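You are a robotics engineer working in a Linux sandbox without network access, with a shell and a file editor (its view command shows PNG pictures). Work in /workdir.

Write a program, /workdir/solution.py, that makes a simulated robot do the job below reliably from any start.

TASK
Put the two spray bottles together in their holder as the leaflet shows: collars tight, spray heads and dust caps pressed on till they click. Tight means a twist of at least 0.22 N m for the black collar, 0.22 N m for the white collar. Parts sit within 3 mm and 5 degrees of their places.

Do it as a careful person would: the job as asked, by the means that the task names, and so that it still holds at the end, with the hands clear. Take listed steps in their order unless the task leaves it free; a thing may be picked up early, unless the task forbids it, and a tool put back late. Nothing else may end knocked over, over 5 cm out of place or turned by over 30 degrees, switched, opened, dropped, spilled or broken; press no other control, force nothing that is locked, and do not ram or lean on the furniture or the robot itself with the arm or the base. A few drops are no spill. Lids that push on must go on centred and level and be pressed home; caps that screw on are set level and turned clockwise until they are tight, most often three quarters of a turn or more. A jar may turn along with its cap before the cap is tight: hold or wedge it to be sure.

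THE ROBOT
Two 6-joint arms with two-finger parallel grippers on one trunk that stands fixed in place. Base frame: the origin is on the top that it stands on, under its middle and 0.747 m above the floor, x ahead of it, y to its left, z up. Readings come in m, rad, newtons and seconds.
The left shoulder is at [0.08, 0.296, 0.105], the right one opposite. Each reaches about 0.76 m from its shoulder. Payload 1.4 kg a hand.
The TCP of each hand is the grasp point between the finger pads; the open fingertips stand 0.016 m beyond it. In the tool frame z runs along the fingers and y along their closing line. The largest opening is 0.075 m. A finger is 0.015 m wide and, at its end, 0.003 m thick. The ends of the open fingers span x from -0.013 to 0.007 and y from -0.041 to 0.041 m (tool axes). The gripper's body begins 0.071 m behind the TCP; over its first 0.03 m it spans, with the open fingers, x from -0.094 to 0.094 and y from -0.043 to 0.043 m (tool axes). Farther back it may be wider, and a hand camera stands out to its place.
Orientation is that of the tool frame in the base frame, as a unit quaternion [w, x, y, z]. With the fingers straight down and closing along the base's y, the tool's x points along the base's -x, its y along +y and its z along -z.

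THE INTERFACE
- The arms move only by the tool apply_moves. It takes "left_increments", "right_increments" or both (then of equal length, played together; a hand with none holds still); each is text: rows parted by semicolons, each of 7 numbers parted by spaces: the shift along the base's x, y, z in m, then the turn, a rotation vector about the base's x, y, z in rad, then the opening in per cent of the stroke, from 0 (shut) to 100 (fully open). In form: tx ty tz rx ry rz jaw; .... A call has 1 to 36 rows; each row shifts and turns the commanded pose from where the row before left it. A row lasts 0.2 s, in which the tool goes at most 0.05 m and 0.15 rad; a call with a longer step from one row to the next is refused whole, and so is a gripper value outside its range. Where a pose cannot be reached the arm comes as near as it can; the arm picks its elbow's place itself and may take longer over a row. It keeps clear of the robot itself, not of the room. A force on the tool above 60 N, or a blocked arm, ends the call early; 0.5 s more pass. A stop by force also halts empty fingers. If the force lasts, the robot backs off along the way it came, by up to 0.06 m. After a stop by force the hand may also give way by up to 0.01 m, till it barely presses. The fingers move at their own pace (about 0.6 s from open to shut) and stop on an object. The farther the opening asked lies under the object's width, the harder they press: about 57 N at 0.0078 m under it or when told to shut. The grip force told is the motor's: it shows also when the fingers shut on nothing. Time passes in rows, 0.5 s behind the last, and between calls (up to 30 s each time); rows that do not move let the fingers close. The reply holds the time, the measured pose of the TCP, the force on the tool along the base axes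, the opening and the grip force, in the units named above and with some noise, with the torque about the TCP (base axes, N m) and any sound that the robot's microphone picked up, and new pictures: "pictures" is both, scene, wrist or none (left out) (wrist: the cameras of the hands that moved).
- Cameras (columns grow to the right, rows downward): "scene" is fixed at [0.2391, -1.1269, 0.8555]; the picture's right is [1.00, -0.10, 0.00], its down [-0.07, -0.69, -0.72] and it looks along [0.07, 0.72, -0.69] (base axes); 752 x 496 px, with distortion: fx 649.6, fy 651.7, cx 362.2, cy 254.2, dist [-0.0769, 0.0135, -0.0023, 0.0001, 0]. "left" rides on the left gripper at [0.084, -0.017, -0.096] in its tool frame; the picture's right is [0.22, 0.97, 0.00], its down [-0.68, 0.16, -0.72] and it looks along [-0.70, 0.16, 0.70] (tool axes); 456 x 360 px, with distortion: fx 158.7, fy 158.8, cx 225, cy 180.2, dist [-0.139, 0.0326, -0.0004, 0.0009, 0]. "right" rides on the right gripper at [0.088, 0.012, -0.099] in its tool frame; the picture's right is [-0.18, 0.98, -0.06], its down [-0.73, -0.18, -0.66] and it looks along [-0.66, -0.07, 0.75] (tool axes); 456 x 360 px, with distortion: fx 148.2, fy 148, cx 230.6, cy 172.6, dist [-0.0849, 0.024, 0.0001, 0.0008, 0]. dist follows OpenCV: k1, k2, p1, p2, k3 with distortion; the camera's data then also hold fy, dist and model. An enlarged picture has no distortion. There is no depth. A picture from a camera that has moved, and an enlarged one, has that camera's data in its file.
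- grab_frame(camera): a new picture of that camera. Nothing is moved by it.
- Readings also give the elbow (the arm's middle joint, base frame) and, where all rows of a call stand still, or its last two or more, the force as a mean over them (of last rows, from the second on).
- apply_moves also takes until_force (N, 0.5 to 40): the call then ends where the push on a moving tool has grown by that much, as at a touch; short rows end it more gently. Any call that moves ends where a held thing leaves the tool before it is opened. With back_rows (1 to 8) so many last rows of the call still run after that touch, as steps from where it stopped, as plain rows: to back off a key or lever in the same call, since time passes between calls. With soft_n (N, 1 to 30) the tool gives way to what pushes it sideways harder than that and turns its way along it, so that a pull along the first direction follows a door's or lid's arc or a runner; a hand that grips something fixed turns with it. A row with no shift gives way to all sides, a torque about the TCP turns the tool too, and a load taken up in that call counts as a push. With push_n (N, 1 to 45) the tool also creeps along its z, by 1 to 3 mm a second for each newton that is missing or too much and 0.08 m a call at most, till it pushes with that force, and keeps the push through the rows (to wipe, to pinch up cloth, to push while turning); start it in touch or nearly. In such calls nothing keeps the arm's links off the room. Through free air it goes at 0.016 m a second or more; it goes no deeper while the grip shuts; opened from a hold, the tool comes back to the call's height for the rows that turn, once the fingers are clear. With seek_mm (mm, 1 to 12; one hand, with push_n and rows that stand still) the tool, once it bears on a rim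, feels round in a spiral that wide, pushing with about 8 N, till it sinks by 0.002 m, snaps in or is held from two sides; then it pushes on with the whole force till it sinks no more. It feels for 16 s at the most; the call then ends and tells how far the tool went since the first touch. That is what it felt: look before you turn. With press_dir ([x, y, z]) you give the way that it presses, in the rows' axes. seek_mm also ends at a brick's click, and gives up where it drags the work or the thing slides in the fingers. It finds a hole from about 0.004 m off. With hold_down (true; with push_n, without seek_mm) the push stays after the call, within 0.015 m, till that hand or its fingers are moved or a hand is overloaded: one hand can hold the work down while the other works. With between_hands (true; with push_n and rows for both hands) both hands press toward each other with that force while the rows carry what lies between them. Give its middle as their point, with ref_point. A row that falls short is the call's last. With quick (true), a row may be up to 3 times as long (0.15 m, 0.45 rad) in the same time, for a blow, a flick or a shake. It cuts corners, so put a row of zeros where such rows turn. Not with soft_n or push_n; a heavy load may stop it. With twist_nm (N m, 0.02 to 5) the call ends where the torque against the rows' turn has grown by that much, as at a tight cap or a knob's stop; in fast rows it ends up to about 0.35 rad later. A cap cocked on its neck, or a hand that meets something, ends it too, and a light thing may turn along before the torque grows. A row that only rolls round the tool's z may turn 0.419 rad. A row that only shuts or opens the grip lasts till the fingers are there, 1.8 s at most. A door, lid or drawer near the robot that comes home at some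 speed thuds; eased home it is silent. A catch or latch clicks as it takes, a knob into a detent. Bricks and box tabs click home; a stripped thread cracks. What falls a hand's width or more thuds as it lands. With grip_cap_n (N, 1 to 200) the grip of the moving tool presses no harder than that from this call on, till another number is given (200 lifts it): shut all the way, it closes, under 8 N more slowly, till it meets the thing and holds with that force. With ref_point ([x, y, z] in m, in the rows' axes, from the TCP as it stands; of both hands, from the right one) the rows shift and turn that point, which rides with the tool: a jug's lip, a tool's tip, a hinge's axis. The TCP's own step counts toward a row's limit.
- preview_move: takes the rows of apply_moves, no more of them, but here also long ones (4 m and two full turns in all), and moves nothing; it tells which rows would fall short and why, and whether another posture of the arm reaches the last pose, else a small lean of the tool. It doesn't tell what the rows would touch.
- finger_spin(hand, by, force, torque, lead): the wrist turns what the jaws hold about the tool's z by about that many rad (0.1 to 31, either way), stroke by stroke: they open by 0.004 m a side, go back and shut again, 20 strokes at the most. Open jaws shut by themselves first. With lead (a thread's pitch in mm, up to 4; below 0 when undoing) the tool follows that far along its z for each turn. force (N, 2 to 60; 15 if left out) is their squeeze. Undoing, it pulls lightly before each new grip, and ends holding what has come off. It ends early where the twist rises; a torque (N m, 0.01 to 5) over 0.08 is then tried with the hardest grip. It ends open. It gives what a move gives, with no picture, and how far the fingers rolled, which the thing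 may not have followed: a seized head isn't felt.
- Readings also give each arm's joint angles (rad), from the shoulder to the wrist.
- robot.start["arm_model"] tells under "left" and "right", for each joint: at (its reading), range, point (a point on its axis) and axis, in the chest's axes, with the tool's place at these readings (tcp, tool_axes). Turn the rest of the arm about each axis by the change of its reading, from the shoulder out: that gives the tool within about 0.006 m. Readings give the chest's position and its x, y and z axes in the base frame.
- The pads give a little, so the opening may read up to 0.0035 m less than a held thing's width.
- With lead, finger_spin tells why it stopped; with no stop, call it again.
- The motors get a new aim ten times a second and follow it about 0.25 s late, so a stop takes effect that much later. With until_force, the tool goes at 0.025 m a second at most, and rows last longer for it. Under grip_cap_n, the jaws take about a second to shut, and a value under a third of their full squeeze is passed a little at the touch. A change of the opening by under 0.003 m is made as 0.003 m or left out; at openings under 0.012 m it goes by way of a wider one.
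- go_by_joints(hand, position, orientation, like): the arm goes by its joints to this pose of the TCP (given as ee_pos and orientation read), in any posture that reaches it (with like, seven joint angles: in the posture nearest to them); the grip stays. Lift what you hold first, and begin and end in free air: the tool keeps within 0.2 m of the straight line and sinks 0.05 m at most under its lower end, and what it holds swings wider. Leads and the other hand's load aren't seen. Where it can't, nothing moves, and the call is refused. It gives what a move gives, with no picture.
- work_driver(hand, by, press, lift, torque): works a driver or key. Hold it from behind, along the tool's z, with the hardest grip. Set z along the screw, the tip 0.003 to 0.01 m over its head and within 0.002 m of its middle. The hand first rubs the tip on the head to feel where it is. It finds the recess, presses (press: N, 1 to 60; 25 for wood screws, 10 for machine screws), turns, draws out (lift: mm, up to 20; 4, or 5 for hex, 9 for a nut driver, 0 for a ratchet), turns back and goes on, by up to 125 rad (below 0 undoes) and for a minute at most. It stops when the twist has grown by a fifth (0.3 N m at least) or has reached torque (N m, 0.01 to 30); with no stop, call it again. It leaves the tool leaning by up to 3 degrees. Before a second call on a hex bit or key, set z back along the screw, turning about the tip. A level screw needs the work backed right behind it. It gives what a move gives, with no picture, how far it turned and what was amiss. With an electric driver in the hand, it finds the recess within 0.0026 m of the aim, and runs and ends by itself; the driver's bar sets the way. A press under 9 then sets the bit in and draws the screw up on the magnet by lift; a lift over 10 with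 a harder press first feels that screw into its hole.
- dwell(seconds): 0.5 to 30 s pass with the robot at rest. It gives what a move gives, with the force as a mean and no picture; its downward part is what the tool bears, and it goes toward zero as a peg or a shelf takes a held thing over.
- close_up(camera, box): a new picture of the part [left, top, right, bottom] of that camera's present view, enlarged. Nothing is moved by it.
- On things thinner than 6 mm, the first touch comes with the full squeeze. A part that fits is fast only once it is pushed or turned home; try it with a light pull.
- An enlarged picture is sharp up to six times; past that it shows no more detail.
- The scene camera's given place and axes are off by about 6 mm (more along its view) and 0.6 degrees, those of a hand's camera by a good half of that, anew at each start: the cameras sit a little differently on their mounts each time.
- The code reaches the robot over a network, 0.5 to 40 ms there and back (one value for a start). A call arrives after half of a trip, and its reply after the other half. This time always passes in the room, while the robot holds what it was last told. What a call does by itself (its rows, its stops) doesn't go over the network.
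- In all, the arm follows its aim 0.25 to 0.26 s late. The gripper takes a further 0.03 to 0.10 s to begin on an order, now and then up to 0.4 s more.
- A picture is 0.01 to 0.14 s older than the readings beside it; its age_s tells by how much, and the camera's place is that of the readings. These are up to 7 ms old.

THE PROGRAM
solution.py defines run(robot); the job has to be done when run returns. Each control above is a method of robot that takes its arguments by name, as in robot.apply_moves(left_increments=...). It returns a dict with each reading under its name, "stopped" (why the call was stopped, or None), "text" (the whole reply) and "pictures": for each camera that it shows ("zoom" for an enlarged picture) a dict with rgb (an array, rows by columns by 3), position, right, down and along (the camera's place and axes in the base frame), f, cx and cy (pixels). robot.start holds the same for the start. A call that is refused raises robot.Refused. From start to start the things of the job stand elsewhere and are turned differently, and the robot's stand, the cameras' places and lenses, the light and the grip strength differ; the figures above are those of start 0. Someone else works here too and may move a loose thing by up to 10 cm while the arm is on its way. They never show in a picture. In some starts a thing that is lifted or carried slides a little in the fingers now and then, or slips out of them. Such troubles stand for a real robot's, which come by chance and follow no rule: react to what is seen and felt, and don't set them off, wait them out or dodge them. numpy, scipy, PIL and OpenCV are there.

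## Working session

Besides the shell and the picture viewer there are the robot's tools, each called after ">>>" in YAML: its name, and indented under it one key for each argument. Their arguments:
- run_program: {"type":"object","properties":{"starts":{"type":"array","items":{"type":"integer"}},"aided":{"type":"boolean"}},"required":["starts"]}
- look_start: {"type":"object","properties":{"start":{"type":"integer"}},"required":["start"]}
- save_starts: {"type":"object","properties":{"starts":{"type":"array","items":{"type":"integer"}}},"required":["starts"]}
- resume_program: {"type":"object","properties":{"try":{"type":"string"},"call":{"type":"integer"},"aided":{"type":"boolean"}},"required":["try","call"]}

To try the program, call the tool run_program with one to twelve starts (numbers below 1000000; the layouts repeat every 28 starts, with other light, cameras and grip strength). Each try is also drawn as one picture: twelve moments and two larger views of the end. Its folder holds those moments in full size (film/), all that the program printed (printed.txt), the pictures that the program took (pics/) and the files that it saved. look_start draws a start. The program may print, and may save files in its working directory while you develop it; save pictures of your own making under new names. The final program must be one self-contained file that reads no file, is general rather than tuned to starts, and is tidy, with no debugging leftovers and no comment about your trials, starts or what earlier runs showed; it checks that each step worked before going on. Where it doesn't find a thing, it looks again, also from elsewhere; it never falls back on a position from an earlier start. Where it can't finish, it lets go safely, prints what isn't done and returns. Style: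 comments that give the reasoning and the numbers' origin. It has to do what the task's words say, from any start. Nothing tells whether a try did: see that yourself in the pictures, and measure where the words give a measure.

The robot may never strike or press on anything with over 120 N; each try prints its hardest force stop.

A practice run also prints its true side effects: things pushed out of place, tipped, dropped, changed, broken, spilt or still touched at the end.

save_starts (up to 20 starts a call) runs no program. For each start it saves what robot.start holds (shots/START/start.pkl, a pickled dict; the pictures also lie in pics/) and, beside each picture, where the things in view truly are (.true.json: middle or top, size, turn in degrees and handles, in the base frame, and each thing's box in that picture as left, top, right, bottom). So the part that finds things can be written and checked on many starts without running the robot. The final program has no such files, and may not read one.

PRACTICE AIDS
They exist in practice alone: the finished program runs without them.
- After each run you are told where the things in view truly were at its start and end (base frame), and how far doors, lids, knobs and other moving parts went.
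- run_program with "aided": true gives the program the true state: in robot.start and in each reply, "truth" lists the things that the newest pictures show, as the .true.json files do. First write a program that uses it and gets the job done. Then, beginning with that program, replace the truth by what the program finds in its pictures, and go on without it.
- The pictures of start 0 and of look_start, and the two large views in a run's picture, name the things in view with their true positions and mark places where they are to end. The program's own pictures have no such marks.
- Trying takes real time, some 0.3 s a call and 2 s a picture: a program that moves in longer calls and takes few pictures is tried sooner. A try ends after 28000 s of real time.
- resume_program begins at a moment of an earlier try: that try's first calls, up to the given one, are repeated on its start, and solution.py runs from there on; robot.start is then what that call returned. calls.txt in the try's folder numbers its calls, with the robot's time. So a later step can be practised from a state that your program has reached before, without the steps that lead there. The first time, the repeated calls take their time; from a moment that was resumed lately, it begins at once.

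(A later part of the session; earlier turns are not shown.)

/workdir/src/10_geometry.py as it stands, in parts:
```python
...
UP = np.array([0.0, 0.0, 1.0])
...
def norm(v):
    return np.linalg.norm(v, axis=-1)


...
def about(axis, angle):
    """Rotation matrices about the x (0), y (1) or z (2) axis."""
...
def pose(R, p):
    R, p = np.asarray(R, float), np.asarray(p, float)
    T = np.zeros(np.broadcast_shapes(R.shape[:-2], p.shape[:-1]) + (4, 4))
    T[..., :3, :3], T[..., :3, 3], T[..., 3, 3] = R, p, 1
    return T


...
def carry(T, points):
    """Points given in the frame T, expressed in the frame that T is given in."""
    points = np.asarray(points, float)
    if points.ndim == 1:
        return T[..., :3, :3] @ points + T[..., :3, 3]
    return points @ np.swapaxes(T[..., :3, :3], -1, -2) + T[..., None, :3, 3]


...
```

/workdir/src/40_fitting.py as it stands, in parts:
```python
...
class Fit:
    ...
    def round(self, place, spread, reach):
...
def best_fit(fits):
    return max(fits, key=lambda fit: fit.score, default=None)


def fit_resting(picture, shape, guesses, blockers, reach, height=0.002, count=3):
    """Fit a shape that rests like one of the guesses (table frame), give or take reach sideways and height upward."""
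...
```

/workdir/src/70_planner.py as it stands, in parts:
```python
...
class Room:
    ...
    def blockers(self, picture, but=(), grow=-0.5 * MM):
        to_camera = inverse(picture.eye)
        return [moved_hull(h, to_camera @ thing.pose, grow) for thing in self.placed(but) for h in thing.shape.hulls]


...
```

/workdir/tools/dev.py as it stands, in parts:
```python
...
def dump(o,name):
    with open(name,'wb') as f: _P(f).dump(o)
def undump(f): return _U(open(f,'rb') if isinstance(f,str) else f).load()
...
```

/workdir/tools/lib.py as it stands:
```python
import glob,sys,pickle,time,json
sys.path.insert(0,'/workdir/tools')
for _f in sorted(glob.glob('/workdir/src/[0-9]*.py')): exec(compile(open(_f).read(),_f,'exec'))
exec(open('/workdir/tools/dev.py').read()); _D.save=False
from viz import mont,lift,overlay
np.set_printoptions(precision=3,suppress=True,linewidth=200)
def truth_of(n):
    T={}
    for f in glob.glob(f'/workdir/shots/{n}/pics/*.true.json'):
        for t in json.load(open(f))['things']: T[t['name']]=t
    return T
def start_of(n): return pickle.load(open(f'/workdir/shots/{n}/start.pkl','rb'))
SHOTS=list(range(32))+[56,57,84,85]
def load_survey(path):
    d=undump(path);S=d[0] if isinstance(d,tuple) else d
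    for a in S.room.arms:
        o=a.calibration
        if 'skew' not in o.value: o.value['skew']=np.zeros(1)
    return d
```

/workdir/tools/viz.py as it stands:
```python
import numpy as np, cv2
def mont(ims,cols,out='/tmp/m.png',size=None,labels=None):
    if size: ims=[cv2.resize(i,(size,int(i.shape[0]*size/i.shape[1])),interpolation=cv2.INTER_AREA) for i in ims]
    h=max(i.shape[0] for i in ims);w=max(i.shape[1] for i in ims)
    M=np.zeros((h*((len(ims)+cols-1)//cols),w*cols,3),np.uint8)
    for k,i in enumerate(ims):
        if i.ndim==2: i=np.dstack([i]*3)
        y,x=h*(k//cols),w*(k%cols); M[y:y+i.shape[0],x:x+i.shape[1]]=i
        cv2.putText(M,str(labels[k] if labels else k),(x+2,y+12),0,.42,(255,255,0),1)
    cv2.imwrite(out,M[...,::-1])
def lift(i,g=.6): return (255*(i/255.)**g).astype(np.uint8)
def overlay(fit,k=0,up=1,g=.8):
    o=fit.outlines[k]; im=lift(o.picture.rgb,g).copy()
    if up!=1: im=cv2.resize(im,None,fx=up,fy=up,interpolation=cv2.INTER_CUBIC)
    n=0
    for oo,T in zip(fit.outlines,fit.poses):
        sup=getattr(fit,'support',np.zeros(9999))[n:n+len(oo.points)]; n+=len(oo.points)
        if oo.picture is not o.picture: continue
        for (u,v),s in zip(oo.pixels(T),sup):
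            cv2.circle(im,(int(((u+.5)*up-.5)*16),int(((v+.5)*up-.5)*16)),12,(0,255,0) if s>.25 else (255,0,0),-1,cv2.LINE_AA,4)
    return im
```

View /tmp/m.png

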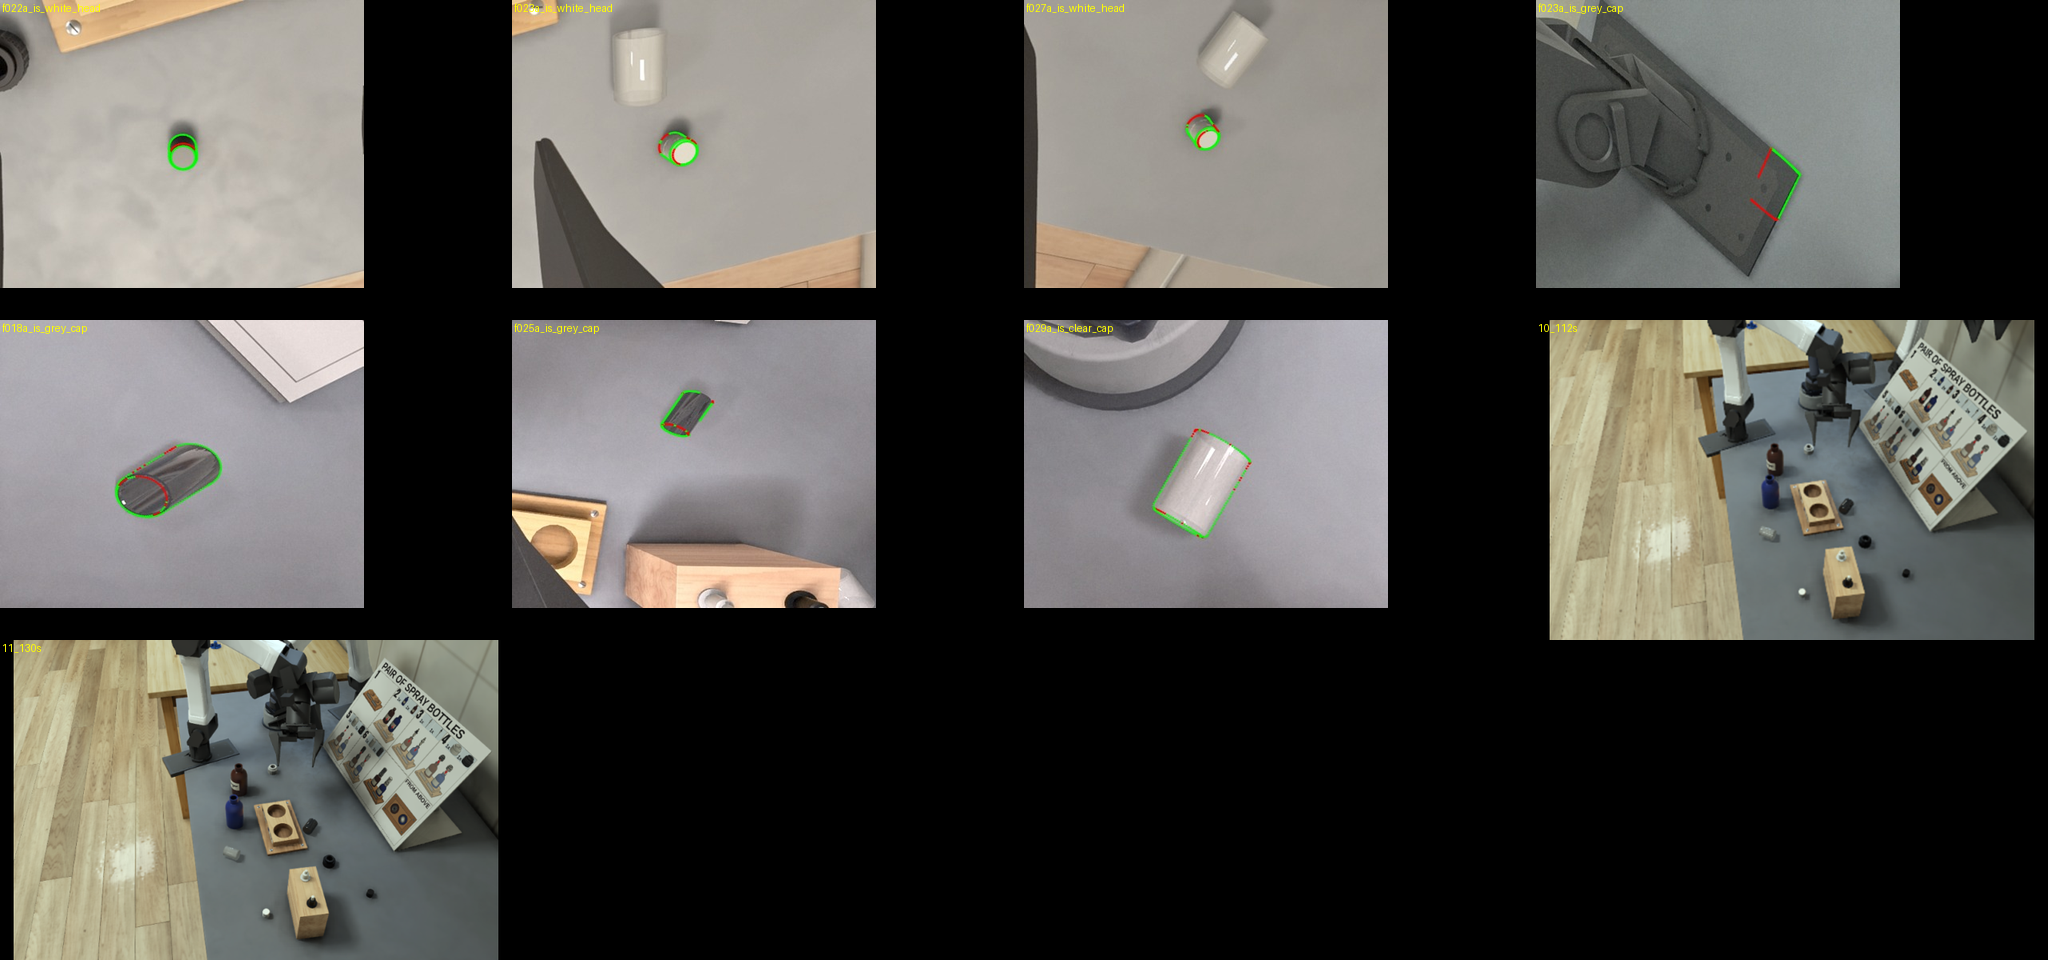

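```bash
cd /workdir
cat > /tmp/h1.py <<'E'
exec(open('/workdir/tools/lib.py').read())
np.set_printoptions(precision=1)
V=[]
for n in (8,24,1,3):
    S,data,T=undump(f'runs/025_start{n}/d.pkl');P={p.name:p for k in S.kits for p in k.values()}
    for name,p,q,lag in data:
        part=P[name];bl=S.room.blockers(p,[part]+[t for t in S.room.things if 'foot' in t.name])
        G=[part.pose]+([part.pose@pose(about(0,math.pi),UP*part.shape.top)] if part.kind=='cap' else [])
        F=[fit_resting(p,part.shape,[g],bl,.008,.004,2) for g in G]
        if not all(F): continue
        f=best_fit(F)
        if f.score>.3 and f.share>.4: V.append((n,name,S.worker.calibration.scale,p,bl,f.pose,f.score,[x.score for x in F],overlay(f)));p.fields={}
dump(V,'/tmp/V.pkl')
from itertools import groupby
for k,g in groupby(sorted(V,key=lambda v:(v[1].split()[1],v[0],v[1])),key=lambda v:v[:2]):
    g=list(g);X=np.array([v[5][:3,3] if 'cap' not in k[1] else carry(v[5],[0,0,.017]) for v in g])*1e3
    print(k,'z',X[:,2],'dxy',norm(X[:,:2]-X[:,:2].mean(0)),[np.round(v[7],2).tolist() for v in g])
E
python /tmp/h1.py; cat > /tmp/h2.py <<'E'
exec(open('/workdir/tools/lib.py').read())
V=undump('/tmp/V.pkl');ims=[];lab=[]
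for kind in sys.argv[1:]:
    L=[v for v in V if kind in v[1]];L=L[::max(len(L)//5,1)][:5]
    ims+=[v[8][:,48:-48] for v in L];lab+=['%d %s %.2f'%(v[0],v[1],v[6]) for v in L]
mont(ims,5,labels=lab)
E
python /tmp/h2.py bottle pump collar head
```

```text
(1, 'amber bottle') z [-1.7 -2.5 -0.8] dxy [0.4 0.2 0.3] [[0.45], [0.37], [0.34]]
(1, 'blue bottle') z [-0.9 -0.9] dxy [1.1 1.1] [[0.38], [0.37]]
(3, 'amber bottle') z [-0.7 -0.7 -1.5] dxy [0.6 1.4 1.7] [[0.59], [0.44], [0.5]]
(3, 'blue bottle') z [-1.8 -2.1 -2.9] dxy [1.1 1.1 1.9] [[0.4], [0.61], [0.56]]
(8, 'amber bottle') z [-0.2 -1.3 -1.2] dxy [1.3 1.3 1.6] [[0.4], [0.49], [0.46]]
(8, 'blue bottle') z [-1.4 -0.6 -1. ] dxy [1.7 1.9 1.6] [[0.5], [0.43], [0.58]]
(24, 'amber bottle') z [-1.3 -1.1 -2.2] dxy [1.1 0.7 1.9] [[0.46], [0.44], [0.4]]
(3, 'clear cap') z [11.4 11.5 11.2] dxy [1.1 0.5 0.7] [[0.56, 0.37], [0.55, 0.36], [0.49, 0.36]]
(3, 'grey cap') z [10.2 11.6 10.9] dxy [2.8 1.7 1.4] [[0.62, 0.62], [0.47, 0.59], [0.52, 0.81]]
(8, 'clear cap') z [11.8 12.  11.8] dxy [1.  0.6 0.4] [[0.57, 0.47], [0.8, 0.48], [0.65, 0.4]]
(8, 'grey cap') z [12.1 11.6 11.7] dxy [0.8 2.7 2.1] [[0.33, 0.57], [0.5, 0.76], [0.46, 0.66]]
(24, 'clear cap') z [11.8 12.3 11.8] dxy [0.2 1.1 0.9] [[0.59, 0.34], [0.73, 0.31], [0.68, 0.5]]
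(24, 'grey cap') z [11.7 11.  11.2] dxy [1.  1.3 0.4] [[0.61, 0.43], [0.48, 0.55], [0.69, 0.61]]
(1, 'white collar') z [-1.8 -3.6 -3. ] dxy [2.1 2.2 3.3] [[0.56], [0.62], [0.61]]
(3, 'black collar') z [-1.7 -1.8 -1.9] dxy [2.7 1.1 2.6] [[0.58], [0.53], [0.55]]
(3, 'white collar') z [-1.9 -2.5 -3. ] dxy [1.3 2.6 1.8] [[0.64], [0.57], [0.52]]
(8, 'black collar') z [-1.6 -2.1 -2.3] dxy [1.9 1.5 2.1] [[0.61], [0.6], [0.52]]
(8, 'white collar') z [-1.5 -1.4 -3.2] dxy [2.9 2.2 1. ] [[0.55], [0.49], [0.58]]
(24, 'black collar') z [-2.2 -2.2 -2.1] dxy [1.7 1.6 2.3] [[0.57], [0.51], [0.6]]
(24, 'white collar') z [-2.5 -3.4 -3.9] dxy [1.8 1.4 0.5] [[0.53], [0.62], [0.61]]
(1, 'white head') z [-0.9 -1.3] dxy [0.1 0.1] [[0.69], [0.69]]
(3, 'black head') z [ 0.2  0.2 -0.1] dxy [0.3 0.1 0.4] [[0.71], [0.7], [0.67]]
(3, 'white head') z [-0.4 -0.4 -0.6] dxy [0.7 1.1 0.5] [[0.64], [0.65], [0.71]]
(8, 'black head') z [-0.2 -0.8 -0.2] dxy [0.5 0.8 1. ] [[0.78], [0.7], [0.72]]
(8, 'white head') z [-0.4 -0.6  0.7] dxy [0.7 0.6 0.9] [[0.78], [0.73], [0.79]]
(1, 'black pump') z [90.3 90.4 91.5] dxy [0.9 1.5 0.7] [[0.59], [0.57], [0.5]]
(1, 'white pump') z [90.9 90.9 90.6] dxy [0.6 1.  0.4] [[0.47], [0.59], [0.57]]
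(3, 'black pump') z [87.1 87.3 87.7] dxy [1.7 1.1 2.2] [[0.56], [0.64], [0.53]]
(3, 'white pump') z [87.8 87.6 87.5] dxy [1.8 1.5 0.6] [[0.48], [0.57], [0.55]]
(8, 'black pump') z [88.  88.4 90.7] dxy [2.6 2.6 4.9] [[0.61], [0.61], [0.55]]
(8, 'white pump') z [89.  88.6 88.9] dxy [0.3 0.2 0.5] [[0.65], [0.6], [0.6]]
(24, 'black pump') z [89.8 89.7 90. ] dxy [1.  1.5 0.9] [[0.59], [0.62], [0.58]]
(24, 'white pump') z [89.8 90.  89.8] dxy [0.7 0.8 1. ] [[0.6], [0.6], [0.58]]
```

View /tmp/m.png

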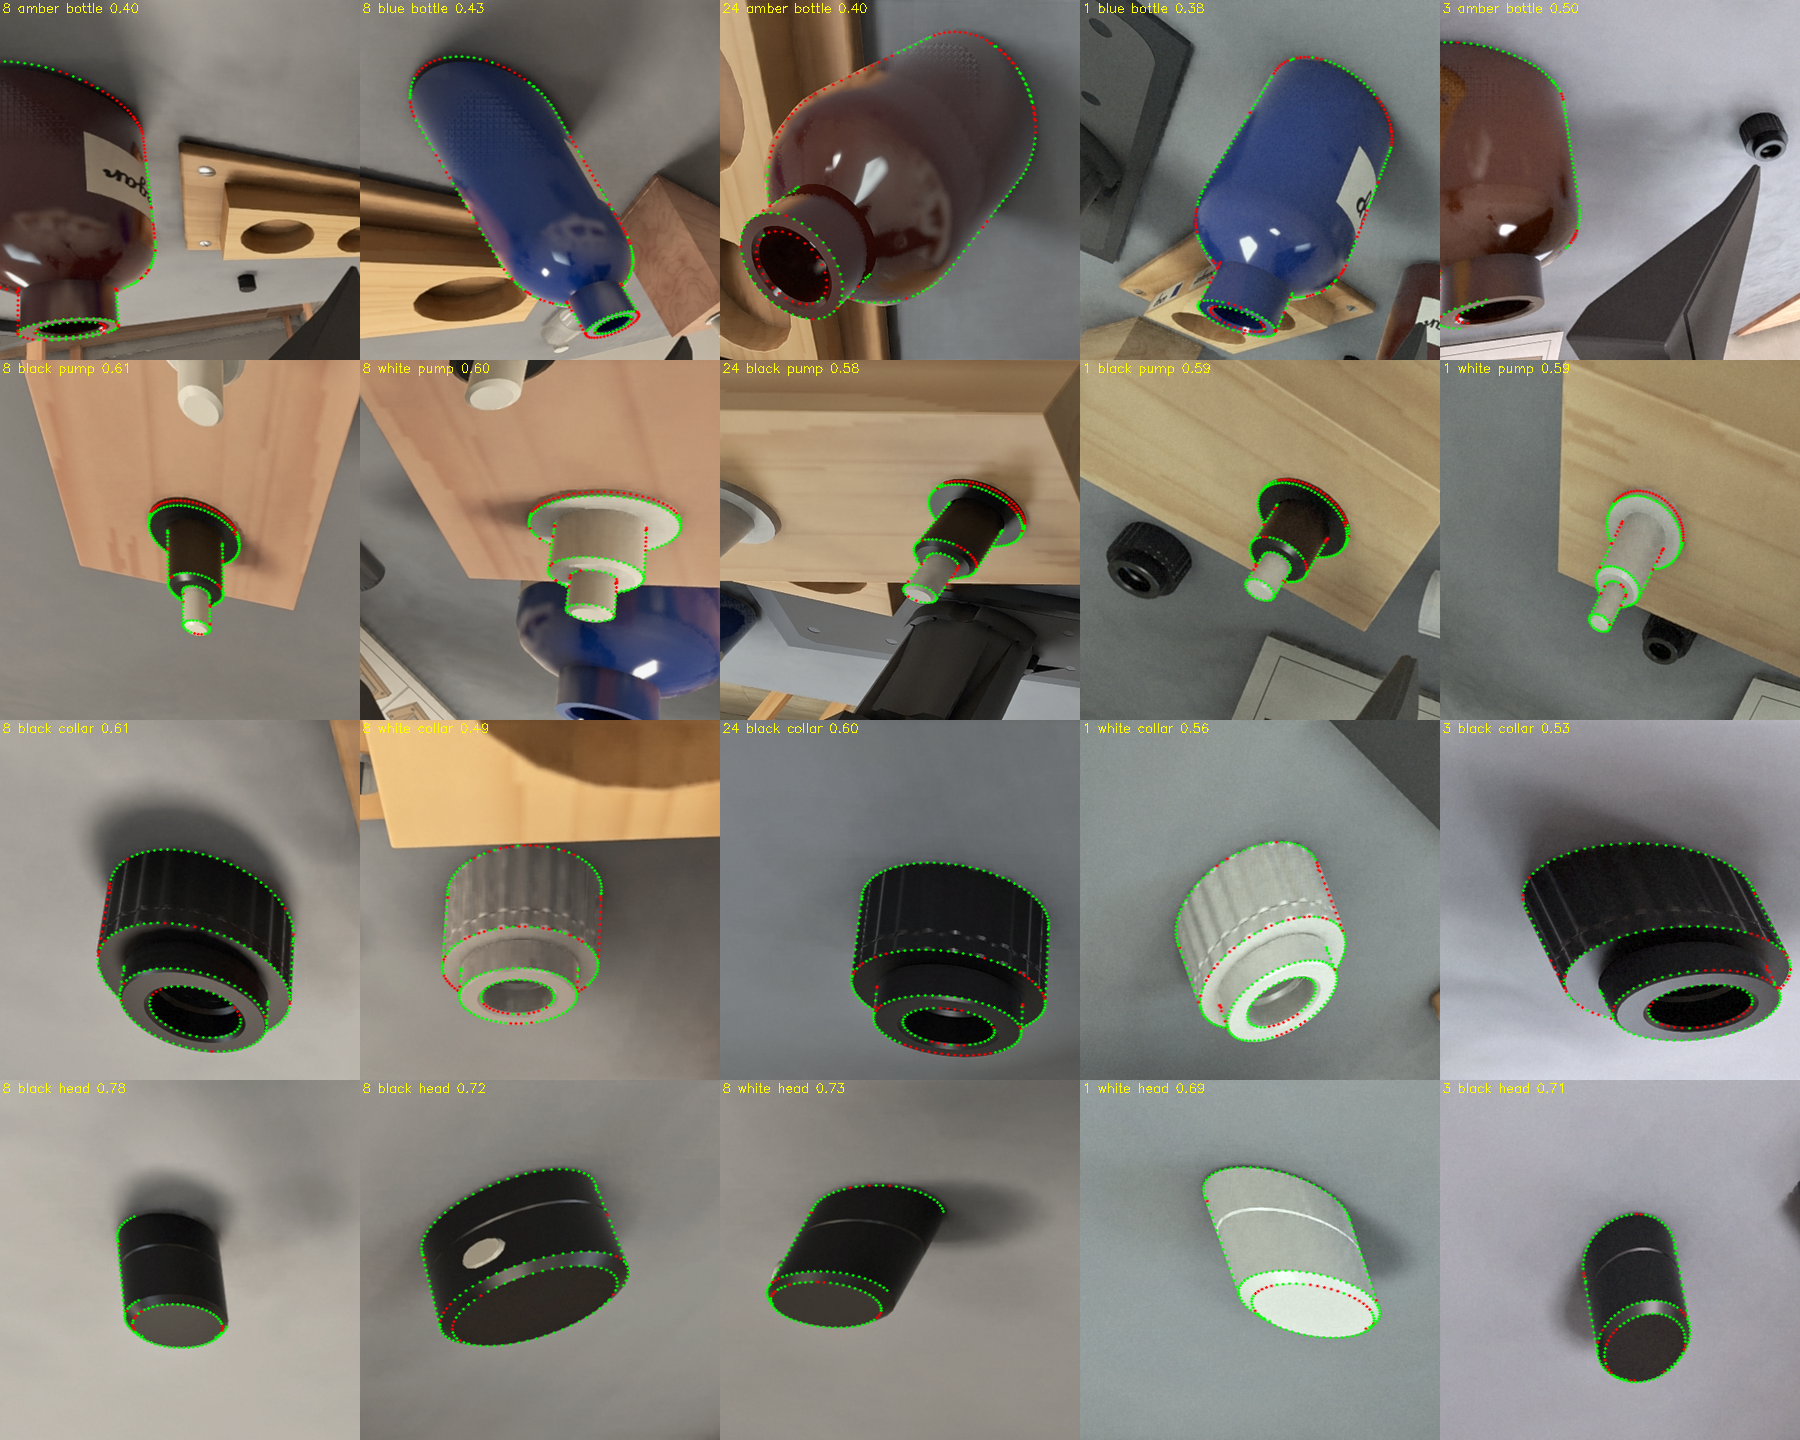

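```bash
cd /workdir && ls -la . src exp tools && wc -l src/*.py exp/*.py tools/*
```

```text
.:
total 136
drwxr-xr-x 10 agent agent  4096 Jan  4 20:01 .
drwxr-xr-x 22 root  root   4096 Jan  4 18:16 ..
drwxr-xr-x  2 agent agent  4096 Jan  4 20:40 exp
drwxr-xr-x  3 agent agent  4096 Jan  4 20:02 old
drwxr-xr-x  2 agent agent  4096 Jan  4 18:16 pics
drwxr-xr-x 46 agent agent  4096 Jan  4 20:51 runs
drwxr-xr-x 38 agent agent  4096 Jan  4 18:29 shots
-rw-r--r--  1 agent agent 88544 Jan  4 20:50 solution.py
drwxr-xr-x  2 agent agent  4096 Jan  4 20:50 src
drwxr-xr-x  3 agent agent  4096 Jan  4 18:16 start0
drwxr-xr-x  2 agent agent  4096 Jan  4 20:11 tools

exp:
total 100
drwxr-xr-x  2 agent agent 4096 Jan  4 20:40 .
drwxr-xr-x 10 agent agent 4096 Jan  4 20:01 ..
-rw-r--r--  1 agent agent 6828 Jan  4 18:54 e1.py
-rw-r--r--  1 agent agent 1499 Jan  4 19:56 e10.py
-rw-r--r--  1 agent agent 1058 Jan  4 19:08 e2.py
-rw-r--r--  1 agent agent 1707 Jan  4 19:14 e3.py
-rw-r--r--  1 agent agent 1262 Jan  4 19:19 e4.py
-rw-r--r--  1 agent agent  828 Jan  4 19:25 e5.py
-rw-r--r--  1 agent agent 1437 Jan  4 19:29 e6.py
-rw-r--r--  1 agent agent  982 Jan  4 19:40 e7.py
-rw-r--r--  1 agent agent 1214 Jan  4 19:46 e8.py
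-rw-r--r--  1 agent agent 1618 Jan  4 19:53 e9.py
-rw-r--r--  1 agent agent 2565 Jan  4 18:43 errmodel.py
-rw-r--r--  1 agent agent 3907 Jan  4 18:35 exp1.py
-rw-r--r--  1 agent agent 1727 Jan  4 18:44 fingerfit.py
-rw-r--r--  1 agent agent 1568 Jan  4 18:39 holderfit.py
-rw-r--r--  1 agent agent 2652 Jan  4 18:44 partfit.py
-rw-r--r--  1 agent agent 7769 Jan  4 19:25 phys.py
-rw-r--r--  1 agent agent  767 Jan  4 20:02 s1.py
-rw-r--r--  1 agent agent 1361 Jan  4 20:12 s2.py
-rw-r--r--  1 agent agent  160 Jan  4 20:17 s3.py
-rw-r--r--  1 agent agent 1277 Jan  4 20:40 s4.py
-rw-r--r--  1 agent agent 1778 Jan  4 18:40 shapeopt.py

src:
total 112
drwxr-xr-x  2 agent agent  4096 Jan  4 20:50 .
drwxr-xr-x 10 agent agent  4096 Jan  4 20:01 ..
-rw-r--r--  1 agent agent  2879 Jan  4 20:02 10_geometry.py
-rw-r--r--  1 agent agent  4107 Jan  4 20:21 20_kinematics.py
-rw-r--r--  1 agent agent 13351 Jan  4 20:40 30_shapes.py
-rw-r--r--  1 agent agent 11718 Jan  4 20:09 40_fitting.py
-rw-r--r--  1 agent agent  4423 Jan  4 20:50 50_calibration.py
-rw-r--r--  1 agent agent  4770 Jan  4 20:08 60_hand.py
-rw-r--r--  1 agent agent 14383 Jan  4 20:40 70_planner.py
-rw-r--r--  1 agent agent 10379 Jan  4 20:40 75_finding.py
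-rw-r--r--  1 agent agent  9338 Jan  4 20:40 80_survey.py
-rw-r--r--  1 agent agent  8074 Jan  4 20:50 82_search.py

tools:
total 40
drwxr-xr-x  2 agent agent 4096 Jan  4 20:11 .
drwxr-xr-x 10 agent agent 4096 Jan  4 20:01 ..
-rw-r--r--  1 agent agent  607 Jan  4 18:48 build.py
-rw-r--r--  1 agent agent 3836 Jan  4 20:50 dev.py
-rw-r--r--  1 agent agent  803 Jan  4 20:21 lib.py
-rw-r--r--  1 agent agent 1551 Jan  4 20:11 mock.py
-rw-r--r--  1 agent agent  592 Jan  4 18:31 mont.py
-rwxr-xr-x  1 agent agent  206 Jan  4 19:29 p.sh
-rw-r--r--  1 agent agent 1195 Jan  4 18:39 viz.py
-rwxr-xr-x  1 agent agent  164 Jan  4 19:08 x.sh
   105 src/10_geometry.py
    82 src/20_kinematics.py
   250 src/30_shapes.py
   217 src/40_fitting.py
    82 src/50_calibration.py
   107 src/60_hand.py
   240 src/70_planner.py
   182 src/75_finding.py
   158 src/80_survey.py
   133 src/82_search.py
   117 exp/e1.py
    22 exp/e10.py
    19 exp/e2.py
    22 exp/e3.py
    21 exp/e4.py
    14 exp/e5.py
    27 exp/e6.py
    17 exp/e7.py
    19 exp/e8.py
    18 exp/e9.py
    32 exp/errmodel.py
    64 exp/exp1.py
    24 exp/fingerfit.py
    29 exp/holderfit.py
    40 exp/partfit.py
   130 exp/phys.py
    13 exp/s1.py
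    17 exp/s2.py
     8 exp/s3.py
    18 exp/s4.py
    31 exp/shapeopt.py
    10 tools/build.py
    71 tools/dev.py
    19 tools/lib.py
    24 tools/mock.py
    13 tools/mont.py
     3 tools/p.sh
    21 tools/viz.py
     3 tools/x.sh
  2422 total
```

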